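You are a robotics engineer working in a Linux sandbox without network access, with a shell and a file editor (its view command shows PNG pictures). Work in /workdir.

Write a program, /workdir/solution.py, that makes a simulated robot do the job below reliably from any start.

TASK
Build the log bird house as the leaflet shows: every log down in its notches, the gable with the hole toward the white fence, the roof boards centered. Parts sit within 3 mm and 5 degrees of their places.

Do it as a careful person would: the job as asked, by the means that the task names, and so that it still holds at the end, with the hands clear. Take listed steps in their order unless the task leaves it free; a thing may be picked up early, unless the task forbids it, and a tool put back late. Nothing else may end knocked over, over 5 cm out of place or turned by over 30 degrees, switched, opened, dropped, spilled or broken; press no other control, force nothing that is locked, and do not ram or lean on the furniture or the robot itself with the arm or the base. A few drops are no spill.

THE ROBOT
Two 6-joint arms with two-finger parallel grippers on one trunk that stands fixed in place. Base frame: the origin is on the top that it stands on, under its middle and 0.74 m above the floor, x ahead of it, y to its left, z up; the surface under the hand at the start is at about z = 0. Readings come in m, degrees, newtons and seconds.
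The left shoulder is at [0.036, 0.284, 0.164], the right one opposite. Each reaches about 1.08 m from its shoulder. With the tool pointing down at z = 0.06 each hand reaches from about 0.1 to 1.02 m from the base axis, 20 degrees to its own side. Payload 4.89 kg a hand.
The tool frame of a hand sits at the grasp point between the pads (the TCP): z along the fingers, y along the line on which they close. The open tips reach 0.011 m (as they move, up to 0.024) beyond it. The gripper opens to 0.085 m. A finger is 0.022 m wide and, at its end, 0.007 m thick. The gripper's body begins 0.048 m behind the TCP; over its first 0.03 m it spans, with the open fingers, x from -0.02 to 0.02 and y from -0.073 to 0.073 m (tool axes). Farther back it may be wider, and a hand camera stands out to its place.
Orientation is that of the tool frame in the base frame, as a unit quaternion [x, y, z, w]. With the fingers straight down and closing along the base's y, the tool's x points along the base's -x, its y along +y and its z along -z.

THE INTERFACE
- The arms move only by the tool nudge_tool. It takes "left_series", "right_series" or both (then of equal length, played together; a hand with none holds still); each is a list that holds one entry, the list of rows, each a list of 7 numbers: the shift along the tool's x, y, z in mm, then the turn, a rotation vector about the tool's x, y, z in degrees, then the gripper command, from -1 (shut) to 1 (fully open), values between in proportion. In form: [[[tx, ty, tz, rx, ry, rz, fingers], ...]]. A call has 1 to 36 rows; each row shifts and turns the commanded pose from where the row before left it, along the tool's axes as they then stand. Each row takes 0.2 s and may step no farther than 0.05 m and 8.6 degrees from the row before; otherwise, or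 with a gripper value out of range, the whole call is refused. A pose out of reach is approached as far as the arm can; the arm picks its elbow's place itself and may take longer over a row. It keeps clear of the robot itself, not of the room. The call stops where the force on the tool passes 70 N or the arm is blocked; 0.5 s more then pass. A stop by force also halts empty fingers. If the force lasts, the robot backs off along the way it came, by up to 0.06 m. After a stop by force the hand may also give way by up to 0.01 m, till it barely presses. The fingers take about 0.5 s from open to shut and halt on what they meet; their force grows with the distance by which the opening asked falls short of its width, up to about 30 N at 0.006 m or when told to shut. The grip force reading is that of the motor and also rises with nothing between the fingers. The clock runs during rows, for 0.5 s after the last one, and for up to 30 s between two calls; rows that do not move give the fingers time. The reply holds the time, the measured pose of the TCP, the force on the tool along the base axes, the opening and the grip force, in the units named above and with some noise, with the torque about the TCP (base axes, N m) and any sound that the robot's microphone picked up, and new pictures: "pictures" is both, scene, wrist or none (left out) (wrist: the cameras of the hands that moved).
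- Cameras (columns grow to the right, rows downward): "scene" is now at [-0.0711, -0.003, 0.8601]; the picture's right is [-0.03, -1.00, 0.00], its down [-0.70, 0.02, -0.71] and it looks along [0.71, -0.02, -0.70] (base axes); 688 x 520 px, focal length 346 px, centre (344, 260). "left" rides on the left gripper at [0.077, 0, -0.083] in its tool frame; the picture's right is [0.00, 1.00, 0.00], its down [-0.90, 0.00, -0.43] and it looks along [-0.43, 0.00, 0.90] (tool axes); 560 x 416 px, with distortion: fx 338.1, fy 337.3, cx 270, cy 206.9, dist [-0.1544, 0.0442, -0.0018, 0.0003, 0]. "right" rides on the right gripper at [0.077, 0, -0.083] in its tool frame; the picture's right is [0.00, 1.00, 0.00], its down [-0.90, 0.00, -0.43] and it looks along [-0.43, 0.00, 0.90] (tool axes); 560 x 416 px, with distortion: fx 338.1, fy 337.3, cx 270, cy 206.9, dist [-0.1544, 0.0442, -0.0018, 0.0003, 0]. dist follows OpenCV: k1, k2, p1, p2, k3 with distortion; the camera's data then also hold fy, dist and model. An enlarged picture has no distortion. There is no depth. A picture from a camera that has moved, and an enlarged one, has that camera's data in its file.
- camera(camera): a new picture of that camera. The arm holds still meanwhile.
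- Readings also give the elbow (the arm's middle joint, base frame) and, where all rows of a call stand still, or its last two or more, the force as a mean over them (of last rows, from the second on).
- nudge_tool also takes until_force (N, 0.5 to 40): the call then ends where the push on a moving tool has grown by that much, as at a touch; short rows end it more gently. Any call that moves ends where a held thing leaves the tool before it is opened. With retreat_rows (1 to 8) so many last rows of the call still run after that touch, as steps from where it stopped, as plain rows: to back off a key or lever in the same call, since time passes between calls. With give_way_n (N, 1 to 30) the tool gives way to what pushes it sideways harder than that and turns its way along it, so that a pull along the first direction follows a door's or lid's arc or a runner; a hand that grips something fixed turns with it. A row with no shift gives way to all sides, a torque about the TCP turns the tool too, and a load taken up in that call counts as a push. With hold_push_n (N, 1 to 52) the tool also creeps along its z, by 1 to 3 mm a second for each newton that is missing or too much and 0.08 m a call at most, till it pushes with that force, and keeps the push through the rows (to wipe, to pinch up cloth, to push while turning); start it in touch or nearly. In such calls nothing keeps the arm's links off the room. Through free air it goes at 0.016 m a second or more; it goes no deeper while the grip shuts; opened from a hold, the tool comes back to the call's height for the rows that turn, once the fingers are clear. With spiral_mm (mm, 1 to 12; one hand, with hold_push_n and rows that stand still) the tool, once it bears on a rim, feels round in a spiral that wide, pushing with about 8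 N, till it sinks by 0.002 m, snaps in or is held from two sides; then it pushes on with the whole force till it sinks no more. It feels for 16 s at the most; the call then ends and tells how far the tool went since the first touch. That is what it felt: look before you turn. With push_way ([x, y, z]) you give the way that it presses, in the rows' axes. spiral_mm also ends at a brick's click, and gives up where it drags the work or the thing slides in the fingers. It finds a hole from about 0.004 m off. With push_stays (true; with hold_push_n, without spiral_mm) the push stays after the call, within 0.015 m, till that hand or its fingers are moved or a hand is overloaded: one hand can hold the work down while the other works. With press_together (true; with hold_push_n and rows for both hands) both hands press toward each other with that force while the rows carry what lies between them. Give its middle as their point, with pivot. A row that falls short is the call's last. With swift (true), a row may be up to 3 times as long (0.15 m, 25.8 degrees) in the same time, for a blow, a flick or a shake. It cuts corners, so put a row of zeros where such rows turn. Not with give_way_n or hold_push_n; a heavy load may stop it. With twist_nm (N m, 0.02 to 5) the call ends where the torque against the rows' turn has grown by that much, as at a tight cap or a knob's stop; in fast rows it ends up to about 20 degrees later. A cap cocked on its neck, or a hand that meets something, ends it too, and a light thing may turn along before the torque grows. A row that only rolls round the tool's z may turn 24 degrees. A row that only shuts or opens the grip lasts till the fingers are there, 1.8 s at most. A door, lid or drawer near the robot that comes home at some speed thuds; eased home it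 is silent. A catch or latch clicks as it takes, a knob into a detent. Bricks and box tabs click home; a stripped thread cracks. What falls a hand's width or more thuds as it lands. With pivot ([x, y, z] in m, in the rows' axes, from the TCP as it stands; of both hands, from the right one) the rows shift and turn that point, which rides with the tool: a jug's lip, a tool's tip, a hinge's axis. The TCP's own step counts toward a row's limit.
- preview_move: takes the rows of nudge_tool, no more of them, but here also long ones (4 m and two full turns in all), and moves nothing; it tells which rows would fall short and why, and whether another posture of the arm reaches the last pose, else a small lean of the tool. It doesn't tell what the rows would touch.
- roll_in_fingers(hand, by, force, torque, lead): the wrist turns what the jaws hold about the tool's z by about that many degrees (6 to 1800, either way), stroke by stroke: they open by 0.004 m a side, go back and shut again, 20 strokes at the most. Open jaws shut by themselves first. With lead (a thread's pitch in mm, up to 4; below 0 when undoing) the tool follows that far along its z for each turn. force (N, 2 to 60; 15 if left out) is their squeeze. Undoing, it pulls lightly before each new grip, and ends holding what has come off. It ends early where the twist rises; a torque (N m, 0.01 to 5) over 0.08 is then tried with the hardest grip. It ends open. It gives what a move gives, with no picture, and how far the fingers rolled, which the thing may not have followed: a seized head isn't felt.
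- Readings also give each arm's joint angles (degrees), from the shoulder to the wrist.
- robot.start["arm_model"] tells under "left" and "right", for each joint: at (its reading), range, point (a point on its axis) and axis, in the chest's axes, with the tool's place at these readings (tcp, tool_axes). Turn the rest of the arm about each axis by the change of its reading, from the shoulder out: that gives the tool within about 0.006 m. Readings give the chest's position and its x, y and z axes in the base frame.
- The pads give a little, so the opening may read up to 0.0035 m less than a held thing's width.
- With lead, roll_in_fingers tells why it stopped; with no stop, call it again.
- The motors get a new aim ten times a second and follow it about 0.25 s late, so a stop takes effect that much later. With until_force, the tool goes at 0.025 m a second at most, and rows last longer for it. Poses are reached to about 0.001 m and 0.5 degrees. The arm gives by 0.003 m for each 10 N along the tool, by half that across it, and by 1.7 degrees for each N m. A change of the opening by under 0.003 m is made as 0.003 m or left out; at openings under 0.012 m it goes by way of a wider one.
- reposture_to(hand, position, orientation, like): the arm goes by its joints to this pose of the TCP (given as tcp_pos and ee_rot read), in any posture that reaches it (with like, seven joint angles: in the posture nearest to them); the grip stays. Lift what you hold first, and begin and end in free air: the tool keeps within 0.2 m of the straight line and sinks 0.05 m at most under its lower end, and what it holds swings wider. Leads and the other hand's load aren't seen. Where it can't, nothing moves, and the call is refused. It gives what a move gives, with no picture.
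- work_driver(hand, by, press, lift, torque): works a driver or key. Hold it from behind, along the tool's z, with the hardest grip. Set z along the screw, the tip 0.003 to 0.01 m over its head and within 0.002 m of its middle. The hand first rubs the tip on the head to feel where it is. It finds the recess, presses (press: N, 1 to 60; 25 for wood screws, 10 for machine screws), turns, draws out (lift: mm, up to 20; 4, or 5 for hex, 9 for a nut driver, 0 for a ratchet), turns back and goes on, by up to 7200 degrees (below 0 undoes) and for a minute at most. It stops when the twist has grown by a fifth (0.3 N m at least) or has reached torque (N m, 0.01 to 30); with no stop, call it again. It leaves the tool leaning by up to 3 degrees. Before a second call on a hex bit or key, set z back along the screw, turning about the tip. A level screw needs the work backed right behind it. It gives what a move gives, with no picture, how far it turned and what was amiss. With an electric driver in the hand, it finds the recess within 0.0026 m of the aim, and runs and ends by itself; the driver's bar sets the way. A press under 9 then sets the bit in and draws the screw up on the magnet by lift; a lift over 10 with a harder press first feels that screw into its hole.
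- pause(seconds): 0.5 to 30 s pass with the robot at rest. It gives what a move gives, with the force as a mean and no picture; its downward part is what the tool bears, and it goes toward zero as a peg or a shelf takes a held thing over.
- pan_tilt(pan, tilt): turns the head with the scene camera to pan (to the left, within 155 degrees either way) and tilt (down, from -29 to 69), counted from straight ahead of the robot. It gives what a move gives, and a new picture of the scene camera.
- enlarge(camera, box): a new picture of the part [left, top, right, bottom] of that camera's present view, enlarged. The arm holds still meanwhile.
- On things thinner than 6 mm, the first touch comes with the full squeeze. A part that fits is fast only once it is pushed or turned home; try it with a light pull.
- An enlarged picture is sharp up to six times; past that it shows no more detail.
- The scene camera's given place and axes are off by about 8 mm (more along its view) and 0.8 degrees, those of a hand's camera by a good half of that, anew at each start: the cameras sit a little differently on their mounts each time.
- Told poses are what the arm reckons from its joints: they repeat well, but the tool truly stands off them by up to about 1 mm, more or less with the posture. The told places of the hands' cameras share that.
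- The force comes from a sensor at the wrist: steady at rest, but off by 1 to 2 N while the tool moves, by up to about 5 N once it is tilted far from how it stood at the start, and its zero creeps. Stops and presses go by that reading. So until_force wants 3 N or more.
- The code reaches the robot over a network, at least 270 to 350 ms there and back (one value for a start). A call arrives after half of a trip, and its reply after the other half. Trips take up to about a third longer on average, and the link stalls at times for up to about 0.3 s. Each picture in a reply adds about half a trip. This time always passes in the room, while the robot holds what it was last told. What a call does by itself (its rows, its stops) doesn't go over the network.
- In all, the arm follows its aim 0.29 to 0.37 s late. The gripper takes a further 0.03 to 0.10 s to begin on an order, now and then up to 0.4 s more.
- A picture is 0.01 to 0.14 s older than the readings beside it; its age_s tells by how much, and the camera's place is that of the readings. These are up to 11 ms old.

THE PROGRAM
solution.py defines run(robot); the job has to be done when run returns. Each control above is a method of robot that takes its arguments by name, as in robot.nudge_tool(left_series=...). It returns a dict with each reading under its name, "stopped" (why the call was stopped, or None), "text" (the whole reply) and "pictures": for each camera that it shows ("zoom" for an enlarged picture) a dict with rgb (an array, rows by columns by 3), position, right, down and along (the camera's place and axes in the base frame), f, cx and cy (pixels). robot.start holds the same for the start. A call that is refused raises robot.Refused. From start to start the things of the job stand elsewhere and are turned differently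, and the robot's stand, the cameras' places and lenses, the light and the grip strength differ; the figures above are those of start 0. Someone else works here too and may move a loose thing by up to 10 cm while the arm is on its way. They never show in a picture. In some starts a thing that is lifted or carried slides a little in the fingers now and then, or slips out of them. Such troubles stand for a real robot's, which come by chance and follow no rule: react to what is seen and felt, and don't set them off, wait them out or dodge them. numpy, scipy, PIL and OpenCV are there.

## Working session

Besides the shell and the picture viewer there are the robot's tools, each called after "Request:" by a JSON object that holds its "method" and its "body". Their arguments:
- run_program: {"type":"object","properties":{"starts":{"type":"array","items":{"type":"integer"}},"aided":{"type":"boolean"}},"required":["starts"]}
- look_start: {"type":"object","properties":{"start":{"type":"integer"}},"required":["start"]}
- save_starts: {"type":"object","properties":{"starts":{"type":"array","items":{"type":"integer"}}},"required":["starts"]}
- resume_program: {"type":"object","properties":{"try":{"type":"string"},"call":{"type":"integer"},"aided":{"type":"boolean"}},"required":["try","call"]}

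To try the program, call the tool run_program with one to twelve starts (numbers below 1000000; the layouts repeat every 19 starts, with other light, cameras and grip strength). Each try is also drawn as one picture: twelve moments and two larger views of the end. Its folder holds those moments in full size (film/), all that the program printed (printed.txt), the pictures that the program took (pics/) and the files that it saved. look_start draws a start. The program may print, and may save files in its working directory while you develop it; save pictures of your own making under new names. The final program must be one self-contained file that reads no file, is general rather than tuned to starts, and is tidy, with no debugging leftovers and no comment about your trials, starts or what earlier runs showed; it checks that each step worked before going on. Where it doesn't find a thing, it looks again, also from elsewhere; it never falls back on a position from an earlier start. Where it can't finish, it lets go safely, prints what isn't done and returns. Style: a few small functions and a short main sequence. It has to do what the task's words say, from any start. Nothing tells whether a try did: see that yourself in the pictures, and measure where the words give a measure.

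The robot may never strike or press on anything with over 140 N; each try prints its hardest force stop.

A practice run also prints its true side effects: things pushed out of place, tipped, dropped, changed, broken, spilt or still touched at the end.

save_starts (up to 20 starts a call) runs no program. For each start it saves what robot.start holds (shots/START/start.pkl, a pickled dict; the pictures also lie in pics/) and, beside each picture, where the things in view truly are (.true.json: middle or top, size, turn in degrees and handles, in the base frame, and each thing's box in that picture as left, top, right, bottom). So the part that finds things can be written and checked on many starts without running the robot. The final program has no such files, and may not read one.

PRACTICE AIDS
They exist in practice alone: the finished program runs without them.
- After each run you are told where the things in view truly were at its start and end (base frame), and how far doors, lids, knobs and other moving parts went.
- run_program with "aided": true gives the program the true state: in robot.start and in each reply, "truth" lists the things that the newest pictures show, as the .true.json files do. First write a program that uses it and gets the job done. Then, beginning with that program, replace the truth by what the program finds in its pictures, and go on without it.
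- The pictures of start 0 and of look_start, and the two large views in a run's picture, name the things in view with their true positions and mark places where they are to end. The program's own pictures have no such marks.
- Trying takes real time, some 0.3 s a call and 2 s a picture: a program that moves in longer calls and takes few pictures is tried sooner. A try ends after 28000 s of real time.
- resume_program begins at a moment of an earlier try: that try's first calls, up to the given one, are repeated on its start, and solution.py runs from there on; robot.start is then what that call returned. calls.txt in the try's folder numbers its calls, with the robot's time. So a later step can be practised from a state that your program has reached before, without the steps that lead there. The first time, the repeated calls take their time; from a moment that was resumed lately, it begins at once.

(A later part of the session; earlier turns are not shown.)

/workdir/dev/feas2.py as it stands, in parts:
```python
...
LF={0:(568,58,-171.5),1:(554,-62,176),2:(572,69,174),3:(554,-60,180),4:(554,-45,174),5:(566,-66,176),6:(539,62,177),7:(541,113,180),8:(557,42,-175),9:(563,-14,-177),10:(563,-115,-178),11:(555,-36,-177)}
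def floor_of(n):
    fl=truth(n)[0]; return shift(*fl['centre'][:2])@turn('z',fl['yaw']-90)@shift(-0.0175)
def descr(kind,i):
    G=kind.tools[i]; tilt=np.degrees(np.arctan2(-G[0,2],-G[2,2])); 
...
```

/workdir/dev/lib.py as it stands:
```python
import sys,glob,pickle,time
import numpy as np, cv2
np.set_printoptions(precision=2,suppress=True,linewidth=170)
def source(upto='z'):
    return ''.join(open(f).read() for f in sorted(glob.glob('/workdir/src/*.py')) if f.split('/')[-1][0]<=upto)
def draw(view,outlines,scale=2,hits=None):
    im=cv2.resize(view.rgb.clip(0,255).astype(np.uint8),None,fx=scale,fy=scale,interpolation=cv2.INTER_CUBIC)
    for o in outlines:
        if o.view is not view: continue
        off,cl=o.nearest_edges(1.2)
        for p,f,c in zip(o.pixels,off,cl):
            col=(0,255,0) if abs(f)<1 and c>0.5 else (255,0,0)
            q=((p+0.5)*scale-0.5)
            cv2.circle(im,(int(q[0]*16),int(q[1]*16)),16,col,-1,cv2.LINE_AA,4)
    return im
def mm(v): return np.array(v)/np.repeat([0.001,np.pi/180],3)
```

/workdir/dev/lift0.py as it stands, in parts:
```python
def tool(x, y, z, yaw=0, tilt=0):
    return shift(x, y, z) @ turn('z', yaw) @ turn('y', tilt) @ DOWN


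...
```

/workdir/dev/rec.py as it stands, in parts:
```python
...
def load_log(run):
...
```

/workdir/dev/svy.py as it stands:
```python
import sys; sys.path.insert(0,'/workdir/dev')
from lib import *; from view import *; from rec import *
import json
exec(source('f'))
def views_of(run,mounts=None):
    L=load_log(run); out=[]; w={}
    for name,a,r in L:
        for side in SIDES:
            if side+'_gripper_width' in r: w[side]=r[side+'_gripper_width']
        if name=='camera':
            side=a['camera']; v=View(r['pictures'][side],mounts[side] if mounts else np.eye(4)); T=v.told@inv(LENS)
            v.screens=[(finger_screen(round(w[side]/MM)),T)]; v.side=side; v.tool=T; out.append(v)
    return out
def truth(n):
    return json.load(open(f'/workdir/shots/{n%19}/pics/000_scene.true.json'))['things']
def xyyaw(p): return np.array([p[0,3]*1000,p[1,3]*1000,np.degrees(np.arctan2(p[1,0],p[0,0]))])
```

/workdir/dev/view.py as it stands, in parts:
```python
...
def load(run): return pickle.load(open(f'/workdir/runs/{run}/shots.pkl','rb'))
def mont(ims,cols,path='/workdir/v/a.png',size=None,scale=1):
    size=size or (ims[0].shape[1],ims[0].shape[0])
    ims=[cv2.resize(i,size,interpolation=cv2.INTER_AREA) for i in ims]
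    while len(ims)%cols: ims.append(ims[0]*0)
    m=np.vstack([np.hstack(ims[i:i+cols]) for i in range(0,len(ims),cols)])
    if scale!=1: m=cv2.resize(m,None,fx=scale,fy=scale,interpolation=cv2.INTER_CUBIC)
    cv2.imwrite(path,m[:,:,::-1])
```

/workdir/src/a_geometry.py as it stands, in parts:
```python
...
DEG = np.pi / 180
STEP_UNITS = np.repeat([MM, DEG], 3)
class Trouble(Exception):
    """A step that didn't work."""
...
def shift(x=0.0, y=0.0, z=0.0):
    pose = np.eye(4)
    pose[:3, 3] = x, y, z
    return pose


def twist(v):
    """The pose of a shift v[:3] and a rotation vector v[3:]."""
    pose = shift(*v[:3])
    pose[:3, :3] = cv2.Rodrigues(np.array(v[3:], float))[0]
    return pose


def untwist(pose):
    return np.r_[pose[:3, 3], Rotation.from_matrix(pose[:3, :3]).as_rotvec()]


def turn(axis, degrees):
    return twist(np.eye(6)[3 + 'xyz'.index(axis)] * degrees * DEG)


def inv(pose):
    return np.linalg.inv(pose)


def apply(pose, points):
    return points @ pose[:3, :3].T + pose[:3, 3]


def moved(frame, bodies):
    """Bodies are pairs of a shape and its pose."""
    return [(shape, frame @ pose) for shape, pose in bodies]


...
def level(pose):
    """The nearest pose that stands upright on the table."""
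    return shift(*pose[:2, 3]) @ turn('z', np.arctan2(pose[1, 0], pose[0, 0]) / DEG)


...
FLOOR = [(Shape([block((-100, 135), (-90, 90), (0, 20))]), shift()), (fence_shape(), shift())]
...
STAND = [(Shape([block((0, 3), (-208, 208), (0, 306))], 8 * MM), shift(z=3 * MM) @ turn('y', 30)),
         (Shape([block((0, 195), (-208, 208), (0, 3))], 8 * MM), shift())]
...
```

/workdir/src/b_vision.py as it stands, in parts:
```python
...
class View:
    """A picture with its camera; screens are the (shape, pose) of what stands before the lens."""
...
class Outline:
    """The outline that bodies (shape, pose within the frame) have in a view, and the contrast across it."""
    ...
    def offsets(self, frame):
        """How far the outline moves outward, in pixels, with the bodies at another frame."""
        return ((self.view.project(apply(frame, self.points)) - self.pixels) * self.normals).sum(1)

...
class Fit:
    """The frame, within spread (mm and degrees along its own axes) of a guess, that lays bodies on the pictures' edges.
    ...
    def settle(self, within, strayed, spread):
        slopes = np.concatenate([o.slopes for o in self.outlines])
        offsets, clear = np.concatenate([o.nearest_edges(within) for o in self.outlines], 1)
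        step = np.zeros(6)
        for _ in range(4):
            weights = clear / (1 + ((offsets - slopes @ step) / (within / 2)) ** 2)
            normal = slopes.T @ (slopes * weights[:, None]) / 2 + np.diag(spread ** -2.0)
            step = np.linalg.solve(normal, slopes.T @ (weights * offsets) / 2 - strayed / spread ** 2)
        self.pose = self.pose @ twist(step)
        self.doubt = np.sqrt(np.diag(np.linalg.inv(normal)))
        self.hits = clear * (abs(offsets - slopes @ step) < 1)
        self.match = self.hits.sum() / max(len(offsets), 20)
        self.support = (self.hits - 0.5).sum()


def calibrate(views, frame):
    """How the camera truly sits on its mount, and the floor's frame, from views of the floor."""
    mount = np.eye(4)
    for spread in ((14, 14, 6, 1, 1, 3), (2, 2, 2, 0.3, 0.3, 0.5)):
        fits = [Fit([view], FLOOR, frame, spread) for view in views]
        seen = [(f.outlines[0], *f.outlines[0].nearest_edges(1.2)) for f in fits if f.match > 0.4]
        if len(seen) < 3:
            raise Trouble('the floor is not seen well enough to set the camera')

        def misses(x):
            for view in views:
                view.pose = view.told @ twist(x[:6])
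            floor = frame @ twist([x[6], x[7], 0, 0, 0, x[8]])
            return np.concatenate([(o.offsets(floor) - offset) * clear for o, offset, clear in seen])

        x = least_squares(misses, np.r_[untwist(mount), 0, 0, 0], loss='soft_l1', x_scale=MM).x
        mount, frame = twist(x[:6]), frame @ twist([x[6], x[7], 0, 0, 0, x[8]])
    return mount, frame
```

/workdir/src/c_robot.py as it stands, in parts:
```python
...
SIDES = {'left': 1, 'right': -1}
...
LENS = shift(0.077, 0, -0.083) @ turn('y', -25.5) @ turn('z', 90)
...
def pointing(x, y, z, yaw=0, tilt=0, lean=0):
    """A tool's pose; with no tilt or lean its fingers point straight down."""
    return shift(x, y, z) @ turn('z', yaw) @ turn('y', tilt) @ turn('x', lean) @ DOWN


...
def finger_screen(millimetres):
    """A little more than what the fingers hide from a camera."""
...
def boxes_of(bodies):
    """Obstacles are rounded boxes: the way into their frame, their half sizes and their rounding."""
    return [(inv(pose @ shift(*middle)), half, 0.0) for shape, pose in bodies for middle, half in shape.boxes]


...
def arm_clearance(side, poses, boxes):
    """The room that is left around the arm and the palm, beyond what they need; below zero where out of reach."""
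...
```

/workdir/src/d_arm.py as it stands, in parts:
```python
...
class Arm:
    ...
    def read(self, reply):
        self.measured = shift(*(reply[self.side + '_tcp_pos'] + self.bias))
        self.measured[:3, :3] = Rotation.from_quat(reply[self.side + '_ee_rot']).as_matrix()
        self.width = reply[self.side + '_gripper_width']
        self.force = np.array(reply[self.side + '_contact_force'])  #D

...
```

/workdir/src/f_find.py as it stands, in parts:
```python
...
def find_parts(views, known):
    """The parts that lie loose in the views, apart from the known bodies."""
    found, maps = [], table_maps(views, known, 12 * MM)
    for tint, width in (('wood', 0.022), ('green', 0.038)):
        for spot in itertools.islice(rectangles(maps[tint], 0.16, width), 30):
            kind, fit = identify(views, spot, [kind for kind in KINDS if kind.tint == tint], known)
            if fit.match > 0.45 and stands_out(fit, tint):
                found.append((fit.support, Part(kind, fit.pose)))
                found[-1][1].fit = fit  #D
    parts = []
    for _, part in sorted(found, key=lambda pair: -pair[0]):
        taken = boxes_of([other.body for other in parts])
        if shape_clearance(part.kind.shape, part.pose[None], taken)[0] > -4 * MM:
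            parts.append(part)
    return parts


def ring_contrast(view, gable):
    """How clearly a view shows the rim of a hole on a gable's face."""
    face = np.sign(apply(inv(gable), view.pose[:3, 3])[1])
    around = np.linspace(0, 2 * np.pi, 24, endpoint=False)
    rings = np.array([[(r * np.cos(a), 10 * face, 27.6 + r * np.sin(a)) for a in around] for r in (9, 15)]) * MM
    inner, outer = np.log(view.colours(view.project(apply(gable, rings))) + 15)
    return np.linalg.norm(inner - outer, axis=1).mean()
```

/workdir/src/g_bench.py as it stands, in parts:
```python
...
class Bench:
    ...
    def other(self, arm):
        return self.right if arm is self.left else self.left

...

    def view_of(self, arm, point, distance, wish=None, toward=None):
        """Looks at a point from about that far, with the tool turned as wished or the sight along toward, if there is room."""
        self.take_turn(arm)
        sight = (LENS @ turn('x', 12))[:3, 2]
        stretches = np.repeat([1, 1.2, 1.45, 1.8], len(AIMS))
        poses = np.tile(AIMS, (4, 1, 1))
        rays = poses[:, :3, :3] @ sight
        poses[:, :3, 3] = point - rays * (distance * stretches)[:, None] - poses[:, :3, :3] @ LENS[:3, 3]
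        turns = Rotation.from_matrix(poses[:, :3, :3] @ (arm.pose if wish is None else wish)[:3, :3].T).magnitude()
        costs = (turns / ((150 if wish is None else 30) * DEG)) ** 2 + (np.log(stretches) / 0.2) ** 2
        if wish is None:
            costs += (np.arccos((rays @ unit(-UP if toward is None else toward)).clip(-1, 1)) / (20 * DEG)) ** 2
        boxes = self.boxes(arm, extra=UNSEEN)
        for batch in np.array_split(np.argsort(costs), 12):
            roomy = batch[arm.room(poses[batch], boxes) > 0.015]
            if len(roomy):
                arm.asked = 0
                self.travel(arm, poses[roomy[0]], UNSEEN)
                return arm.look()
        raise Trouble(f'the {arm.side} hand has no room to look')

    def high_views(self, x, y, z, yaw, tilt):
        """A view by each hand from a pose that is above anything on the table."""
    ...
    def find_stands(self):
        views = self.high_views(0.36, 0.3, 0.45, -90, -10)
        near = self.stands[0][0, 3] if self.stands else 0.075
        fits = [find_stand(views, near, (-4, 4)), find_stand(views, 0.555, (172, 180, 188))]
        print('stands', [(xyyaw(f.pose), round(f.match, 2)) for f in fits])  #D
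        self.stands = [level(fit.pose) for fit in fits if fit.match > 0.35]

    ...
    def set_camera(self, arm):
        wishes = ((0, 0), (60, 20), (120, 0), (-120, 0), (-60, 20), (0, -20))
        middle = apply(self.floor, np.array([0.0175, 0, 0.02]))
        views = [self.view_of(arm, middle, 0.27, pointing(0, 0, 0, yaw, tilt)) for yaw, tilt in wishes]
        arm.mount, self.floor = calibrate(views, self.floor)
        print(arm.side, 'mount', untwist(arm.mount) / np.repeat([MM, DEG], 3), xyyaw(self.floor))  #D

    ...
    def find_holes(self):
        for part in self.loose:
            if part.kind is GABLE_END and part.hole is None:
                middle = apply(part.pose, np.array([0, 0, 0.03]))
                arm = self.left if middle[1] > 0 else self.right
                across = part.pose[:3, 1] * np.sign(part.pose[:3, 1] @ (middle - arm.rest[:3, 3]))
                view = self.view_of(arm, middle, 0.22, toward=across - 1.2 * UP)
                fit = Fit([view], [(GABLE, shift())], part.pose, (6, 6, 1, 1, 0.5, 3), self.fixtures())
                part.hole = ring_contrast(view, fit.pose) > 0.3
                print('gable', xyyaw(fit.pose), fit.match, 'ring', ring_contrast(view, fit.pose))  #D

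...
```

Request:
{"method": "run_program", "body": {"starts": [0]}}

```text
start 0: the program ran to its end; ended at 290 s after 93 calls; force stops 0; side effects: none; picture: runs/009_start0/film.png
truly, at the start (base frame, m): bird house floor middle [0.824, 0.031, 0.022], turned 93.0 degrees; short log middle [0.71, -0.106, 0.011], turned 174.0 degrees; short log middle [0.721, -0.192, 0.011], turned -159.0 degrees; short log middle [0.738, -0.331, 0.011], turned 7.0 degrees; short log middle [0.719, -0.272, 0.011], turned 171.0 degrees; short log middle [0.685, -0.479, 0.011], turned 5.0 degrees; short log middle [0.687, -0.407, 0.011], turned 159.0 degrees; long log middle [0.907, -0.117, 0.011], turned 178.0 degrees; long log middle [0.926, -0.173, 0.011], turned 173.0 degrees; long log middle [0.919, -0.219, 0.011], turned -180.0 degrees; long log middle [0.918, -0.266, 0.011], turned -179.0 degrees; long log middle [0.921, -0.469, 0.011], turned -152.0 degrees; long log middle [0.929, -0.344, 0.011], turned 25.0 degrees; long log middle [0.835, 0.163, 0.011], turned -176.0 degrees; entrance gable middle [0.73, 0.285, 0.03], turned 102.0 degrees; plain gable middle [0.654, 0.206, 0.03], turned 79.0 degrees
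truly, at the end (base frame, m): bird house floor middle [0.824, 0.031, 0.022], turned 93.0 degrees; short log middle [0.71, -0.106, 0.011], turned 174.0 degrees; short log middle [0.721, -0.192, 0.011], turned -159.0 degrees; short log middle [0.738, -0.331, 0.011], turned 7.0 degrees; short log middle [0.719, -0.272, 0.011], turned 171.0 degrees; short log middle [0.685, -0.479, 0.011], turned 5.0 degrees; short log middle [0.687, -0.407, 0.011], turned 159.0 degrees; long log middle [0.907, -0.117, 0.011], turned 178.0 degrees; long log middle [0.926, -0.173, 0.011], turned 173.0 degrees; long log middle [0.919, -0.219, 0.011], turned -180.0 degrees; long log middle [0.918, -0.266, 0.011], turned -179.0 degrees; long log middle [0.921, -0.469, 0.011], turned -152.0 degrees; long log middle [0.929, -0.344, 0.011], turned 25.0 degrees; long log middle [0.835, 0.163, 0.011], turned -176.0 degrees; entrance gable middle [0.73, 0.285, 0.03], turned 102.0 degrees; plain gable middle [0.654, 0.206, 0.03], turned 79.0 degrees
  [call 1 t=5.1] the left upper arm leant on something, up to 11 N
stands [(array([73. , 32.7, -1.7]), np.float64(0.81)), (array([ 567.9,   58.7, -171.5]), np.float64(0.8))]
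floor [804.3  25.3   2.8]
left mount [-4.99  0.84 -1.85 -0.05 -0.31  0.78] [807.   29.8   2.1]
right mount [ 1.42  2.22 -0.06  0.21  0.72 -0.66] [804.4  30.3   3.6]
stands [(array([65.6, 29.3, -2.1]), np.float64(0.71)), (array([ 560.2,   55.8, -172.3]), np.float64(0.78))]
stand options [np.float64(0.022), np.float64(0.022), np.float64(0.022), np.float64(0.022)]
stands [(array([134.6,   3.8,  -0.8]), np.float64(0.67)), (array([ 560.1,   55.8, -172.3]), np.float64(0.79))]
goal [135.   0.   0.] True
rail [   0.  -632.3    0.1] 0.7116002243291625
loose 20 l [ 903. -116.   -1.] 0.68 | r [874. 236.   2.] 0.88 | g [733. 286. -79.] 0.63 | l [ 924. -172.   -6.] 0.77 | l [ 919. -218.    1.] 0.87 | l [ 921. -467.   28.] 0.69 | g [657. 209.  78.] 0.60 | s [ 737. -333.    8.] 0.64 | r [897. 512. -14.] 0.69 | l [ 926. -342.   26.] 0.77 | s [ 688. -405.  -20.] 0.59 | l [ 938. -265.    2.] 0.77 | s [ 720. -193.   22.] 0.58 | s [ 708. -106.   -7.] 0.58 | s [ 685. -478.    6.] 0.57 | r [879. 381.   3.] 0.59 | l [837. 163.   4.] 0.54 | s [ 718. -273.   -8.] 0.54 | r [885. 304.  -8.] 0.57 | s [428. 244.   8.] 0.50
gable [731.8 285.3 -79. ] 0.88976987530193 ring 0.4866881
gable [655.5 207.   78.4] 0.8392938101645225 ring 0.21067762
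stand options [np.float64(0.022), np.float64(0.022), np.float64(0.022), np.float64(0.022)]
stands [(array([64.3, 35.3, -2.6]), np.float64(0.69)), (array([ 559.9,   55.7, -172.3]), np.float64(0.78))]
back True
```

```bash
cd /workdir; cat > /tmp/m.py <<'E'
exec(open('/workdir/dev/svy.py').read())
L=load_log('009_start0')
for n,a,r in L[:8]: print(n,r['t'],r['left_tcp_pos'],r['left_joint angles'],r['right_joint angles'])
print(L[1][2]['text'])
L=load_log('007_start0')
for n,a,r in L[:22]:
    if 't' in r: print(n,r['t'],r['left_tcp_pos'],r['left_joint angles'])
E
python3 /tmp/m.py; cat runs/009_start0/calls.txt | head -30
```

```text
start 0.0 [0.523, 0.2027, 0.2838] [9.9, 0.9, 0.0, 98.4, 99.2, 90.0, 9.9] [0.4, 14.6, 0.0, 84.4, 99.0, 90.0, 0.3]
nudge_tool 5.1 [0.3596, 0.3004, 0.45] [-11.1, -25.9, 0.0, 94.2, 66.5, 80.2, -101.2] [0.4, 14.6, 0.0, 84.4, 99.0, 90.0, 0.3]
nudge_tool 6.2 [0.36, 0.3003, 0.45] [-11.0, -25.8, 0.0, 94.1, 66.5, 80.3, -101.1] [0.4, 14.6, 0.0, 84.4, 99.0, 90.0, 0.3]
nudge_tool 10.2 [0.4485, 0.2993, 0.4199] [-2.1, -13.4, 0.0, 90.9, 77.4, 89.9, -2.1] [0.4, 14.6, 0.0, 84.4, 99.0, 90.0, 0.3]
nudge_tool 15.6 [0.4484, 0.2993, 0.4199] [-2.1, -13.4, 0.0, 91.0, 77.5, 89.9, -2.2] [-11.1, -25.9, 0.0, 94.1, 66.4, 80.3, -101.2]
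nudge_tool 16.8 [0.4484, 0.2993, 0.4199] [-2.1, -13.4, 0.0, 91.0, 77.5, 89.9, -2.2] [-11.0, -25.8, 0.0, 94.1, 66.4, 80.3, -101.1]
nudge_tool 20.8 [0.4484, 0.2994, 0.4199] [-2.1, -13.4, 0.0, 91.0, 77.5, 89.9, -2.2] [-2.0, -13.1, 0.0, 90.7, 77.6, 90.0, -2.2]
nudge_tool 25.8 [0.6783, 0.119, 0.3798] [14.2, 30.5, 0.0, 44.9, 70.3, 88.4, 14.0] [-2.0, -13.1, 0.0, 90.7, 77.6, 90.0, -2.3]
t: 5.1
left_tcp_pos: [0.3596, 0.3004, 0.45]
left_ee_rot: [0.704, 0.705, -0.06, 0.062]
left_contact_force: [0.7, -0.8, 0.1]
left_ft_torque: [0.11, 0.08, -0.02]
left_gripper_width: 0.0
left_grip_force: 21.7
left_joint angles: [-11.1, -25.9, 0.0, 94.2, 66.5, 80.2, -101.2]
left_elbow: [-0.1209, 0.3771, 0.546]
right_tcp_pos: [0.6533, -0.2815, 0.2719]
right_ee_rot: [-0.001, 1.0, 0.0, 0.0]
right_contact_force: [0.0, 0.1, 0.0]
right_ft_torque: [-0.02, 0.0, 0.0]
right_gripper_width: 0.085
right_grip_force: 0.0
right_joint angles: [0.4, 14.6, 0.0, 84.4, 99.0, 90.0, 0.3]
right_elbow: [0.167, -0.4119, 0.5751]
left joints allow a turn about the tool's z of: [70.0, -270.0]
the left upper arm leant on something, up to 11 N
chest position: [-0.0002, -0.0001, 0.1639]
chest axes: [[1.0, 0.0, 0.0], [0.0, 1.0, 0.0], [0.0, 0.0, 1.0]]
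head pan, tilt: [-2.0, 44.7]
start 0.0 [0.523, 0.2027, 0.2838] [9.9, 0.9, 0.0, 98.4, 99.2, 90.0, 9.9]
nudge_tool 3.5 [0.4996, 0.4, 0.4195] [-15.2, -8.9, 0.0, 87.5, 78.7, 89.9, -15.2]
nudge_tool 7.0 [0.4996, 0.3997, 0.4195] [-15.1, -8.9, 0.0, 87.5, 78.7, 90.0, -15.1]
nudge_tool 9.1 [0.6001, 0.4202, 0.4199] [-14.4, 5.2, 0.0, 73.8, 79.0, 90.1, -14.4]
nudge_tool 12.3 [0.6793, 0.1196, 0.3806] [14.1, 30.4, 0.0, 44.8, 70.4, 88.5, 14.0]
nudge_tool 17.5 [0.7287, 0.2001, 0.3594] [10.7, 31.3, 0.0, 47.9, 77.3, 100.0, -79.0]
nudge_tool 20.6 [0.7388, 0.4601, 0.3789] [-11.3, 24.9, 0.0, 55.7, 82.5, 99.6, -101.3]
nudge_tool 24.5 [0.3587, 0.3007, 0.4506] [-11.4, -26.1, 0.0, 94.2, 66.3, 80.0, -101.7]
nudge_tool 29.7 [0.4998, 0.3998, 0.4199] [-15.1, -8.6, 0.0, 87.1, 78.2, 90.0, -15.2]
nudge_tool 31.7 [0.4996, 0.3998, 0.4198] [-15.1, -8.7, 0.0, 87.2, 78.3, 90.0, -15.2]
nudge_tool 35.1 [0.4995, 0.3999, 0.4198] [-15.1, -8.7, 0.0, 87.2, 78.2, 90.0, -15.2]
1 5.1 s nudge_tool
2 6.2 s nudge_tool
3 10.2 s nudge_tool
4 15.6 s nudge_tool
5 16.8 s nudge_tool
6 20.8 s nudge_tool
7 25.8 s nudge_tool
8 27.0 s nudge_tool
9 29.9 s nudge_tool
10 33.1 s nudge_tool
11 34.3 s nudge_tool
12 37.3 s nudge_tool
13 42.3 s nudge_tool
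14 43.5 s nudge_tool
15 47.5 s nudge_tool
16 48.7 s nudge_tool
17 52.5 s nudge_tool
18 53.7 s nudge_tool
19 62.1 s nudge_tool
20 63.3 s nudge_tool
21 67.0 s nudge_tool
22 68.2 s nudge_tool
23 71.9 s nudge_tool
24 73.0 s nudge_tool
25 78.2 s nudge_tool
26 82.5 s nudge_tool
27 83.7 s nudge_tool
28 87.2 s nudge_tool
29 88.4 s nudge_tool
30 92.1 s nudge_tool
```

View /workdir/runs/009_start0/film.png

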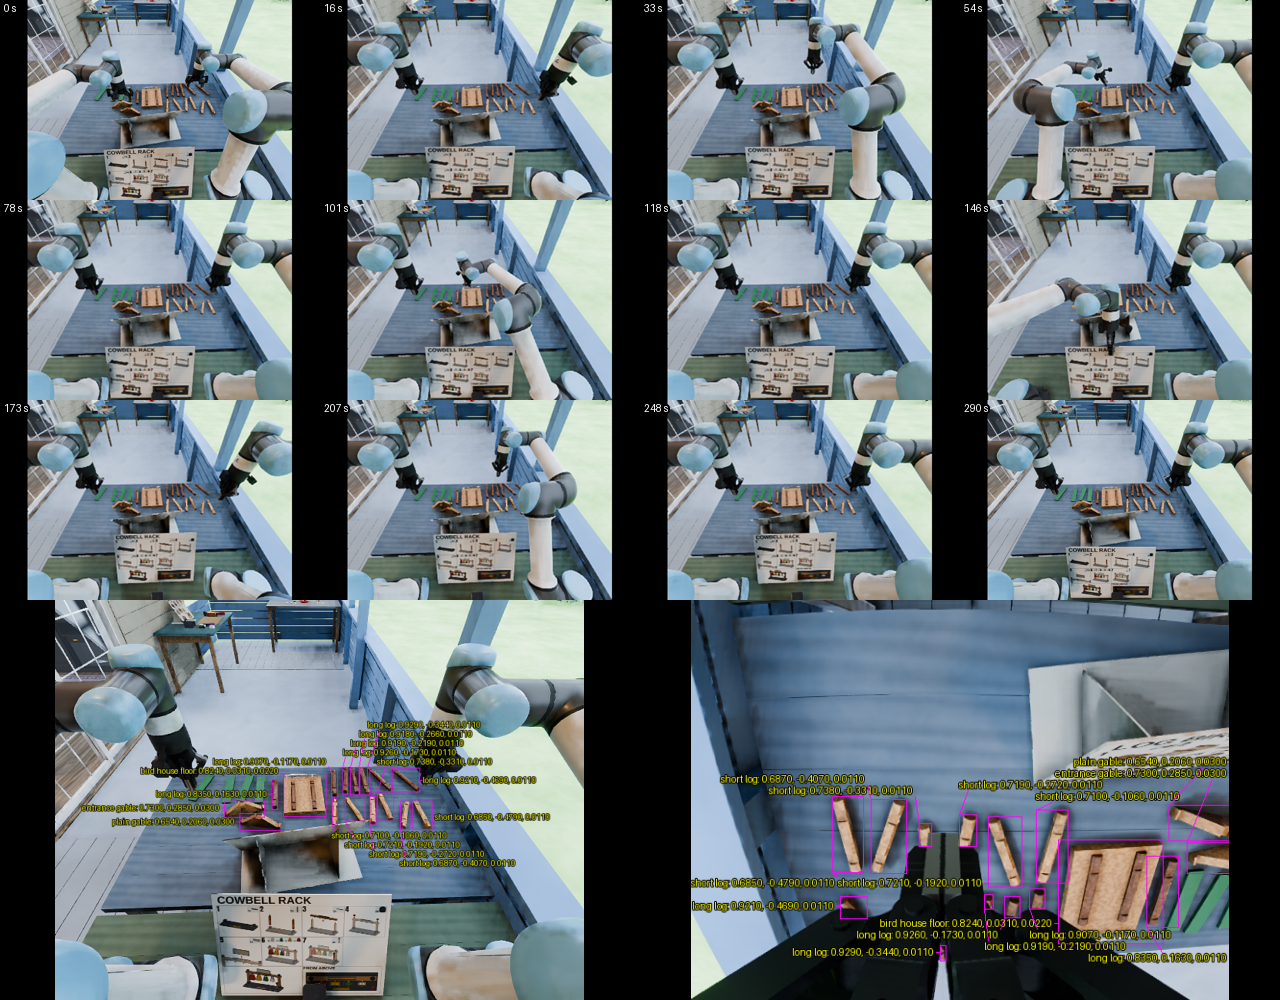

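```bash
cd /workdir; cat > /tmp/m.py <<'E'
import sys; sys.path.insert(0,'/workdir/dev')
from lib import *
exec(source('g'))
homes=[shift(.066,y)@turn('z',-y*60) for y in (-.11,-.09,0,.05,.097,.11)]
for P in ((0.36,0.3,0.45,-90,-10),(0.36,0.24,0.45,-90,-10),(0.36,0.22,0.45,-90,-10),(0.36,0.2,0.45,-90,-10),(0.45,.3,.42,0,0),(0.45,.26,.42,0,0),(0.45,.22,.42,0,0),(0.68,.12,.38,0,5),(0.66,.14,.40,0,5),(0.73,.2,.36,-90,10),(0.6,.3,.42,0,0),(0.523,.2027,.284,0,0),(0.653,.28,.27,0,0)):
    T=pointing(*P)[None]
    print(P,np.array([arm_clearance('left',T,boxes_of(moved(h,STAND)))[0]*1000 for h in homes]))
for n in range(19):
    s=pickle.load(open(f'/workdir/shots/{n}/start.pkl','rb')); print(n,s['left_tcp_pos'],s['right_tcp_pos'],s['left_joint angles'][0],s['right_joint angles'][0])
# observability
rng=np.random.default_rng(0)
def cov(specs):
    F=shift(.8,0); H=np.diag(np.r_[[4.5e-3**-2]*3,[(0.45*DEG)**-2]*3,1,1,1]); mid=apply(F,np.array([.0175,0,.02]))
    for yaw,tilt,d,up,aside in specs:
        T=pointing(0,0,0,yaw,tilt); ray=T[:3,:3]@(LENS@turn('x',up)@turn('y',aside))[:3,2]
        T[:3,3]=mid-ray*d-T[:3,:3]@LENS[:3,3]; C=T@LENS
        v=View(dict(position=C[:3,3],right=C[:3,0],down=C[:3,1],along=C[:3,2],f=338,cx=280,cy=208,rgb=np.zeros((416,560,3),np.uint8)),screens=[(finger_screen(0),T)])
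        o=Outline(v,FLOOR,F,(),2)
        J=[]
        for k in range(9):
            x=np.eye(9)[k]*1e-4; v.pose=v.told@twist(x[:6]); J.append(o.offsets(F@twist([x[6],x[7],0,0,0,x[8]]))/1e-4)
        J=np.array(J).T; w=1/(0.25**2*20)
        N=np.diag([0.5e-3**2]*3+[(0.05*DEG)**2]*3); R=np.eye(len(J))/w+J[:,:6]@N@J[:,:6].T
        H+=J.T@np.linalg.solve(R,J)
    C=np.linalg.inv(H); s=np.sqrt(np.diag(C))
    p=apply(inv(LENS),np.array([0,0,.07])); A=np.c_[np.eye(3),-np.array([[0,-p[2],p[1]],[p[2],0,-p[0]],[-p[1],p[0],0]])]
    return mm(s[:6]),s[8]/DEG,np.sqrt(np.diag(A@C[:6,:6]@A.T))*1000
print(cov([(0,0,.27,12,0),(60,20,.27,12,0),(120,0,.27,12,0),(-120,0,.27,12,0),(-60,20,.27,12,0),(0,-20,.27,12,0)]))
print(cov([(0,0,.42,12,20),(60,20,.22,12,0),(120,0,.42,12,-20),(-120,0,.22,12,0),(-60,20,.42,12,20),(0,-20,.22,12,0)]))
print(cov([(0,0,.45,12,25),(60,0,.22,12,0),(120,0,.45,12,-25),(-120,0,.22,12,0),(-60,30,.45,12,0),(0,-30,.3,12,0)]))
print(cov([(0,0,.45,12,25),(90,0,.22,12,0),(0,0,.45,12,-25),(-90,0,.22,12,0),(-90,35,.35,12,0),(90,35,.35,12,0)]))
print(cov([(0,0,.45,12,25),(90,0,.22,12,0),(0,0,.45,12,-25),(-90,0,.22,12,0),(0,-35,.35,12,0)]))
E
python3 /tmp/m.py
```

```text
(0.36, 0.3, 0.45, -90, -10) [22.   22.   14.33  1.7   6.34  7.05]
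(0.36, 0.24, 0.45, -90, -10) [22. 22. 22. 22. 22. 22.]
(0.36, 0.22, 0.45, -90, -10) [22. 22. 22. 22. 22. 22.]
(0.36, 0.2, 0.45, -90, -10) [22. 22. 22. 22. 22. 22.]
(0.45, 0.3, 0.42, 0, 0) [22. 22. 22. 22. 22. 22.]
(0.45, 0.26, 0.42, 0, 0) [22. 22. 22. 22. 22. 22.]
(0.45, 0.22, 0.42, 0, 0) [22. 22. 22. 22. 22. 22.]
(0.68, 0.12, 0.38, 0, 5) [22. 22. 22. 22. 22. 22.]
(0.66, 0.14, 0.4, 0, 5) [22. 22. 22. 22. 22. 22.]
(0.73, 0.2, 0.36, -90, 10) [22. 22. 22. 22. 22. 22.]
(0.6, 0.3, 0.42, 0, 0) [22. 22. 22. 22. 22. 22.]
(0.523, 0.2027, 0.284, 0, 0) [22. 22. 22. 22. 22. 22.]
(0.653, 0.28, 0.27, 0, 0) [22. 22. 22. 22. 22. 22.]
0 [0.523, 0.2027, 0.2838] [0.6533, -0.2815, 0.2719] 9.9 0.4
1 [0.5447, 0.1342, 0.2731] [0.6534, -0.2819, 0.2717] 16.7 0.4
2 [0.5965, 0.217, 0.2985] [0.6527, -0.2824, 0.2716] 7.2 0.4
3 [0.549, 0.1171, 0.3184] [0.6535, -0.282, 0.2714] 18.3 0.4
4 [0.5539, 0.0906, 0.3413] [0.3874, -0.2747, 0.3163] 20.7 1.9
5 [0.584, 0.1248, 0.2941] [0.6536, -0.2818, 0.2725] 16.5 0.4
6 [0.5469, 0.1244, 0.3023] [0.6536, -0.2823, 0.2716] 17.6 0.4
7 [0.5846, 0.1055, 0.2762] [0.6537, -0.2814, 0.2716] 18.3 0.4
8 [0.5198, 0.2109, 0.3298] [0.6532, -0.2817, 0.2715] 9.1 0.4
9 [0.593, 0.1316, 0.2624] [0.3892, -0.2718, 0.3213] 15.6 2.4
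10 [0.5488, 0.1168, 0.3012] [0.4007, -0.2543, 0.3544] 18.3 5.2
11 [0.5478, 0.12, 0.3126] [0.3018, -0.2445, 0.223] 18.1 9.3
12 [0.5348, 0.1699, 0.298] [0.6534, -0.2822, 0.272] 13.3 0.4
13 [0.5341, 0.1707, 0.3336] [0.6533, -0.2821, 0.2712] 13.2 0.4
14 [0.5485, 0.1192, 0.2508] [0.653, -0.2818, 0.2733] 18.1 0.4
15 [0.5254, 0.1961, 0.3274] [0.654, -0.2817, 0.2712] 10.7 0.4
16 [0.6368, 0.2745, 0.285] [0.6536, -0.2822, 0.2725] 1.1 0.4
17 [0.5353, 0.1686, 0.3347] [0.653, -0.2821, 0.272] 13.4 0.4
18 [0.585, 0.1183, 0.281] [0.6529, -0.2817, 0.272] 17.1 0.4
(array([0.33, 0.31, 0.21, 0.05, 0.08, 0.16]), np.float64(0.17101698854552483), array([0.25, 0.24, 0.21]))
(array([0.3 , 0.31, 0.22, 0.04, 0.06, 0.11]), np.float64(0.11767088740217554), array([0.26, 0.25, 0.22]))
(array([0.33, 0.31, 0.23, 0.04, 0.06, 0.1 ]), np.float64(0.11044026528300294), array([0.25, 0.25, 0.23]))
(array([0.32, 0.31, 0.22, 0.04, 0.05, 0.1 ]), np.float64(0.10937905260039757), array([0.26, 0.25, 0.22]))
(array([0.38, 0.32, 0.26, 0.04, 0.06, 0.09]), np.float64(0.10465878025072911), array([0.31, 0.28, 0.26]))
```

```bash
cd /workdir; python3 - <<'E'
p='/workdir/dev/svy.py'; s=open(p).read()
s=s.replace("""        if name=='camera':
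            side=a['camera']; v=""","""        for side in (r['pictures'] if name!='start' else ()):
            if side not in SIDES: continue
            v=""").replace("v.tool=T;","v.tool=T; v.call=k; v.reply=r;").replace("for name,a,r in L:","for k,(name,a,r) in enumerate(L):").replace("source('f')","source('g')")
s+='''def floor_of(n):
    fl=truth(n)[0]; return shift(*fl['centre'][:2])@turn('z',fl['yaw']-90)@shift(-0.0175)
'''
open(p,'w').write(s)
E
cat > /tmp/m.py <<'E'
exec(open('/workdir/dev/svy.py').read())
V=views_of('009_start0'); F=floor_of(0); ims=[]
for v in V[2:16]:
    f=Fit([v],FLOOR,F,(14,14,6,1,1,3)); f=Fit([v],FLOOR,f.pose,(14,14,10,3,3,3))
    m=inv(v.told)@F@inv(f.pose)@v.told
    print(v.side,v.call,'%.2f'%f.match,'floor err',mm(untwist(inv(F)@f.pose)),'mount',mm(untwist(m)),'j',v.reply[v.side+'_joint angles'][-3:], 'tcp-cam',(np.array(v.reply[v.side+'_tcp_pos'])-v.tool[:3,3])*1000)
    ims.append(draw(v,f.outlines,1))
mont(ims[2:],4,scale=0.8)
E
python3 /tmp/m.py
```

```text
left 8 0.79 floor err [ 0.31  6.02 -0.51  0.21  0.02  0.  ] mount [-4.29 -0.24 -0.15 -0.04 -0.2  -0.07] j [70.4, 88.4, 13.9] tcp-cam [-1.16 -0.19  0.21]
right 11 0.78 floor err [-2.51 -4.7   0.17  0.04 -0.09 -0.19] mount [ 4.56  3.36  0.98  0.09  0.02 -0.2 ] j [70.4, 88.8, 14.2] tcp-cam [1.08 0.27 0.06]
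left 14 0.72 floor err [ 1.17  4.93 -1.85 -0.16  0.16 -0.06] mount [-5.88 -0.22 -2.19 -0.15  0.17  0.07] j [115.7, 95.2, 20.0] tcp-cam [-0.89 -0.2  -0.27]
left 16 0.68 floor err [-4.33  1.1  -3.11 -0.04  0.53 -0.08] mount [-2.73  0.03 -2.22 -0.3  -0.44 -0.08] j [113.1, 70.8, 71.4] tcp-cam [-1.05 -0.41 -0.09]
left 18 0.70 floor err [-4.57 -3.73 -1.79  0.04  0.14 -0.01] mount [-5.23  2.06 -1.47  0.1  -0.1  -0.03] j [113.7, 78.9, 133.2] tcp-cam [-0.67 -0.24 -0.36]
left 20 0.74 floor err [ 5.73 -3.53 -0.22 -0.18  0.61 -0.12] mount [-8.45  3.48 -1.24  0.5   0.37  0.18] j [119.5, 87.0, -101.7] tcp-cam [-1.12 -0.14 -0.01]
left 22 0.71 floor err [ 5.67  2.54 -0.29 -0.18  0.35 -0.06] mount [-7.87  0.63 -1.86  0.02  0.38  0.11] j [104.2, 102.1, -36.1] tcp-cam [-0.9   0.1  -0.09]
left 24 0.71 floor err [ 1.13  5.07 -1.87 -0.1   0.08 -0.08] mount [-5.76  0.22 -2.08 -0.07  0.13  0.01] j [115.2, 95.3, 20.1] tcp-cam [-0.92 -0.09 -0.14]
right 27 0.71 floor err [-3.4  -3.45 -1.27 -0.22 -0.11 -0.37] mount [ 1.96  3.82  1.27  0.12  0.4  -0.14] j [110.5, 96.0, 23.4] tcp-cam [1.07 0.07 0.3 ]
right 29 0.76 floor err [ 1.02 -2.13 -0.78  0.25 -0.05 -0.39] mount [ 1.67  2.64  0.56  0.23  0.18 -0.36] j [108.3, 80.2, -41.3] tcp-cam [ 0.88 -0.21  0.12]
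right 31 0.74 floor err [ 2.26  1.83  0.7   0.67  0.36 -0.05] mount [ 2.71  3.1   0.42  0.72  0.09 -0.23] j [116.2, 87.6, -98.1] tcp-cam [ 1.23 -0.1   0.17]
right 33 0.77 floor err [-4.46  3.34 -1.6  -0.21  1.04 -0.43] mount [1.83 4.53 0.56 0.83 0.78 0.13] j [101.6, 102.7, 146.4] tcp-cam [1.13 0.25 0.22]
right 35 0.73 floor err [-6.09  0.4  -1.26 -0.2   0.76 -0.16] mount [ 1.76  2.34  0.19 -0.07  0.8  -0.04] j [111.6, 71.9, 75.9] tcp-cam [1.14 0.   0.58]
right 37 0.70 floor err [-3.18 -3.42 -0.9  -0.24 -0.11 -0.37] mount [ 1.81  3.43  1.46  0.12  0.42 -0.12] j [111.2, 95.9, 23.3] tcp-cam [ 0.93  0.26 -0.13]
```

View /workdir/v/a.png

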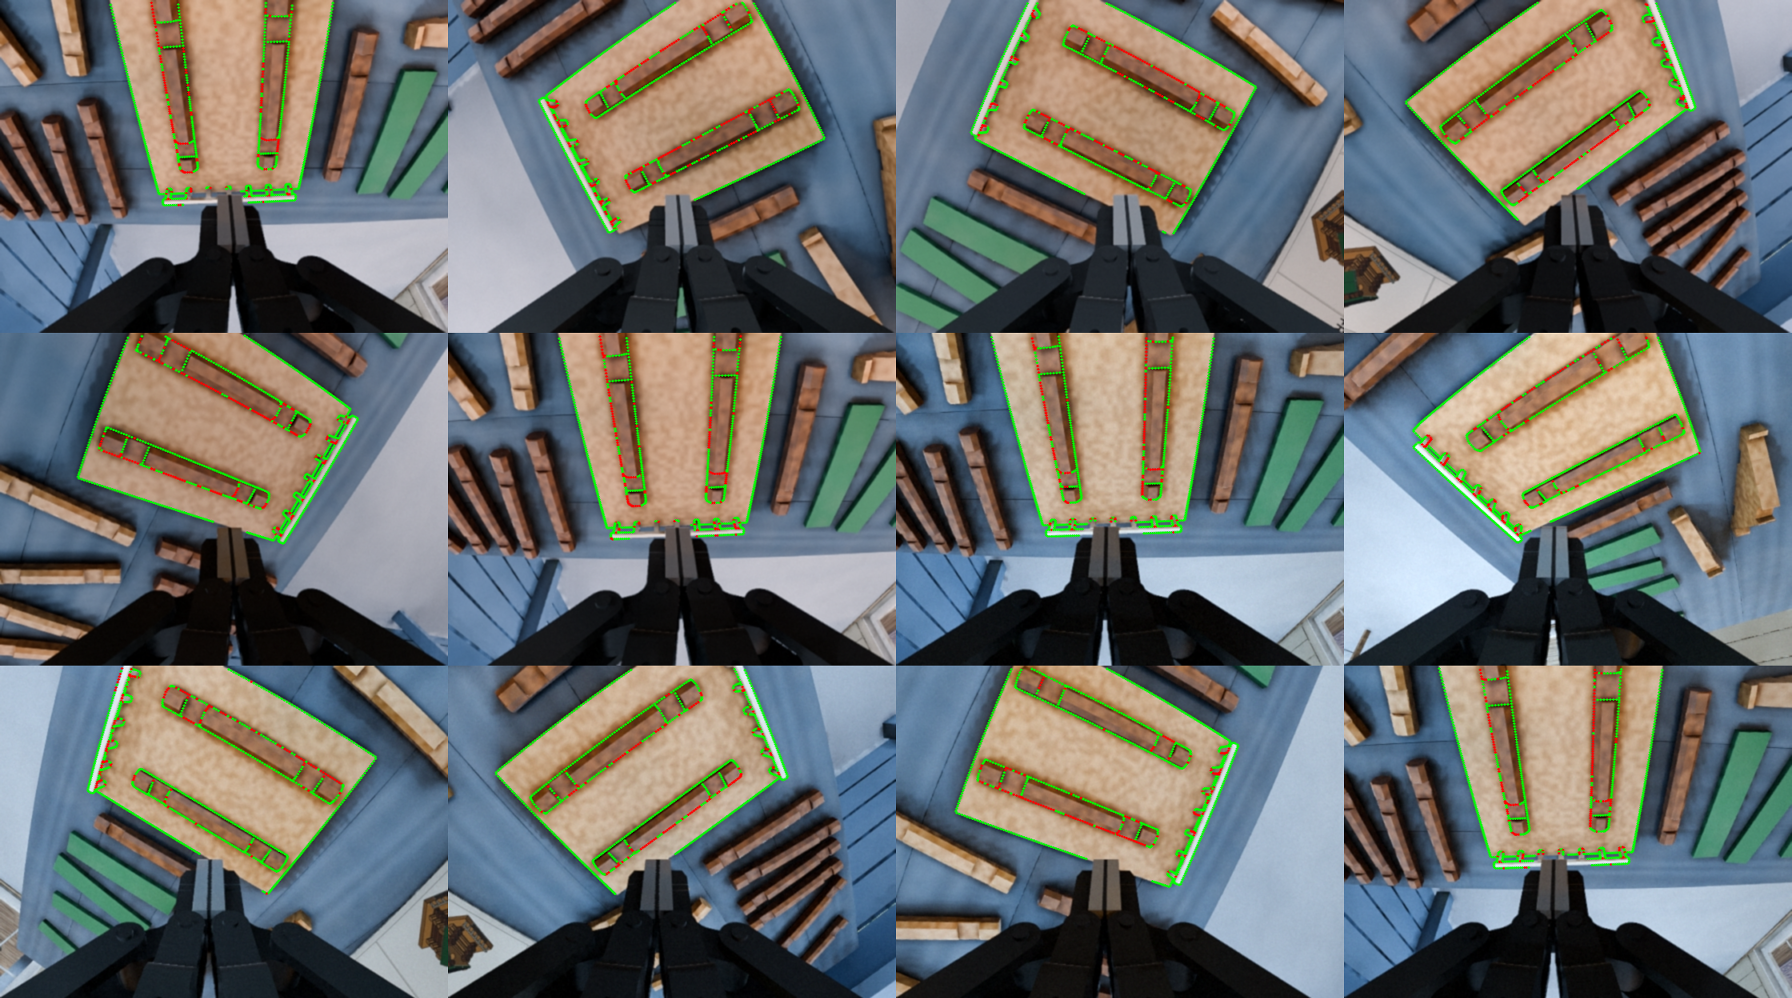

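```bash
cd /workdir; python3 - <<'E'
p='/workdir/src/b_vision.py'; s=open(p).read()
i=s.index('def calibrate(')
s=s[:i]+'''def calibrate(views, frame):
    """How the camera truly sits on its mount, and the floor's frame, from views of the floor."""
    sightings = []
    for view in views:
        fit = Fit([view], FLOOR, frame, (16, 16, 8, 1.5, 1.5, 3))
        if fit.match > 0.45:
            noise = 4 * fit.covariance + np.diag(((0.5, 0.5, 0.5, 0.15, 0.15, 0.1) * STEP_UNITS) ** 2)
            sightings.append((view.told, inv(view.pose) @ fit.pose, inv(np.linalg.cholesky(noise))))
    usual = np.r_[(4.5, 4.5, 4.5, 0.45, 0.45, 0.45) * STEP_UNITS, (50, 50, 0.7, 0.2, 0.2, 10) * STEP_UNITS]

    def misses(x):
        floor = level(frame) @ twist(x[6:])
        return np.r_[x / usual, np.ravel([weigh @ untwist(inv(told @ twist(x[:6]) @ seen) @ floor) for told, seen, weigh in sightings])]

    best = least_squares(misses, np.zeros(12), loss='soft_l1', x_scale=usual)
    print('calibration', len(sightings), abs(best.fun[12:]).reshape(-1, 6).max(1), best.x[6:] / STEP_UNITS)  #D
    if (abs(best.fun[12:]).reshape(-1, 6).max(1) < 5).sum() < len(views) - 1:
        raise Trouble('the views of the floor do not agree')
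    return twist(best.x[:6]), level(frame @ twist(best.x[6:]))
'''
s=s.replace("        self.doubt = np.sqrt(np.diag(np.linalg.inv(normal)))\n","        self.covariance = inv(normal)\n        self.doubt = np.sqrt(np.diag(self.covariance))\n")
open(p,'w').write(s)
p='/workdir/src/g_bench.py'; s=open(p).read()
s=s.replace("def view_of(self, arm, point, distance, wish=None, toward=None):","def view_of(self, arm, point, distance, wish=None, toward=None, aside=0):")
s=s.replace("sight = (LENS @ turn('x', 12))[:3, 2]","sight = (LENS @ turn('x', 10) @ turn('y', aside))[:3, 2]")
s=s.replace("""        wishes = ((0, 0), (60, 20), (120, 0), (-120, 0), (-60, 20), (0, -20))
""","""        wishes = ((0, 0, 0.42, 22), (60, 30, 0.33, -12), (120, 0, 0.27, 0), (0, -15, 0.42, -22), (-60, 30, 0.33, 12), (-120, 0, 0.27, 0))
""")
s=s.replace("views = [self.view_of(arm, middle, 0.27, pointing(0, 0, 0, yaw, tilt)) for yaw, tilt in wishes]","views = [self.view_of(arm, middle, far, pointing(0, 0, 0, yaw, tilt), aside=aside) for yaw, tilt, far, aside in wishes]")
s=s.replace("self.high_views(0.36, 0.3, 0.45, -90, -10)","self.high_views(0.36, 0.23, 0.45, -90, -5)")
s=s.replace("ring_contrast(view, fit.pose) > 0.3","ring_contrast(view, fit.pose) > 0.33")
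open(p,'w').write(s)
p='/workdir/src/f_find.py'; s=open(p).read()
s=s.replace("taken = boxes_of([other.body for other in parts])","taken = boxes_of(known + [other.body for other in parts])")
open(p,'w').write(s)
E
cat > /tmp/m.py <<'E'
exec(open('/workdir/dev/svy.py').read())
V=views_of('009_start0'); F=floor_of(0); ims=[]
M={}
for vs in (V[2:3]+V[4:10],V[3:4]+V[10:16]):
    m,f=calibrate(vs,F@shift(.003,.004)); print(mm(untwist(m)),xyyaw(f),xyyaw(F)); M[vs[0].side]=m
V=views_of('009_start0',M); st=pickle.load(open('runs/009_start0/state.pkl','rb'))
known=[b for s in st['stands'] for b in moved(s,STAND)]+moved(F,FLOOR)
P=find_parts(V[20:28],known)
print(len(P),' | '.join('%s %s %.2f' % (p.kind.name[0], xyyaw(p.pose).round(), p.fit.match) for p in P))
mont([draw(v,[o for p in P for o in p.fit.outlines],1) for v in V[20:30]],4,scale=0.8)
E
python3 /tmp/m.py
```

```text
calibration 7 [1.56 0.31 0.79 0.67 0.27 0.58 0.32] [-2.36 -4.46 -0.14  0.03  0.28 -0.52]
[-5.73  1.91 -1.19  0.22 -0.1   0.49] [807.19  29.66   2.48] [806.52  30.08   3.  ]
calibration 7 [0.65 0.51 0.57 0.56 0.69 1.03 0.18] [-5.1  -3.32  0.17  0.09  0.24 -0.18]
[2.63 2.97 0.13 0.34 0.3  0.05] [804.39  30.65   2.82] [806.52  30.08   3.  ]
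21 g [655. 207.  79.] 0.86 | g [732. 285. -79.] 0.83 | s [ 685. -405.  -21.] 0.87 | s [ 683. -478.    5.] 0.86 | s [ 719. -191.   21.] 0.88 | s [ 708. -105.   -6.] 0.84 | l [836. 162.   4.] 0.82 | l [ 904. -116.   -2.] 0.84 | s [ 737. -330.    7.] 0.82 | l [ 920. -468.   28.] 0.82 | s [ 717. -270.   -9.] 0.74 | l [ 924. -172.   -6.] 0.87 | r [896. 511. -14.] 0.86 | r [873. 235.   2.] 0.94 | l [ 927. -342.   25.] 0.90 | l [ 917. -218.    0.] 0.90 | r [877. 380.   4.] 0.73 | l [ 939. -265.    1.] 0.75 | r [886. 303.  -8.] 0.61 | s [429. 242.   8.] 0.51 | r [951. 294.  -8.] 0.45
```

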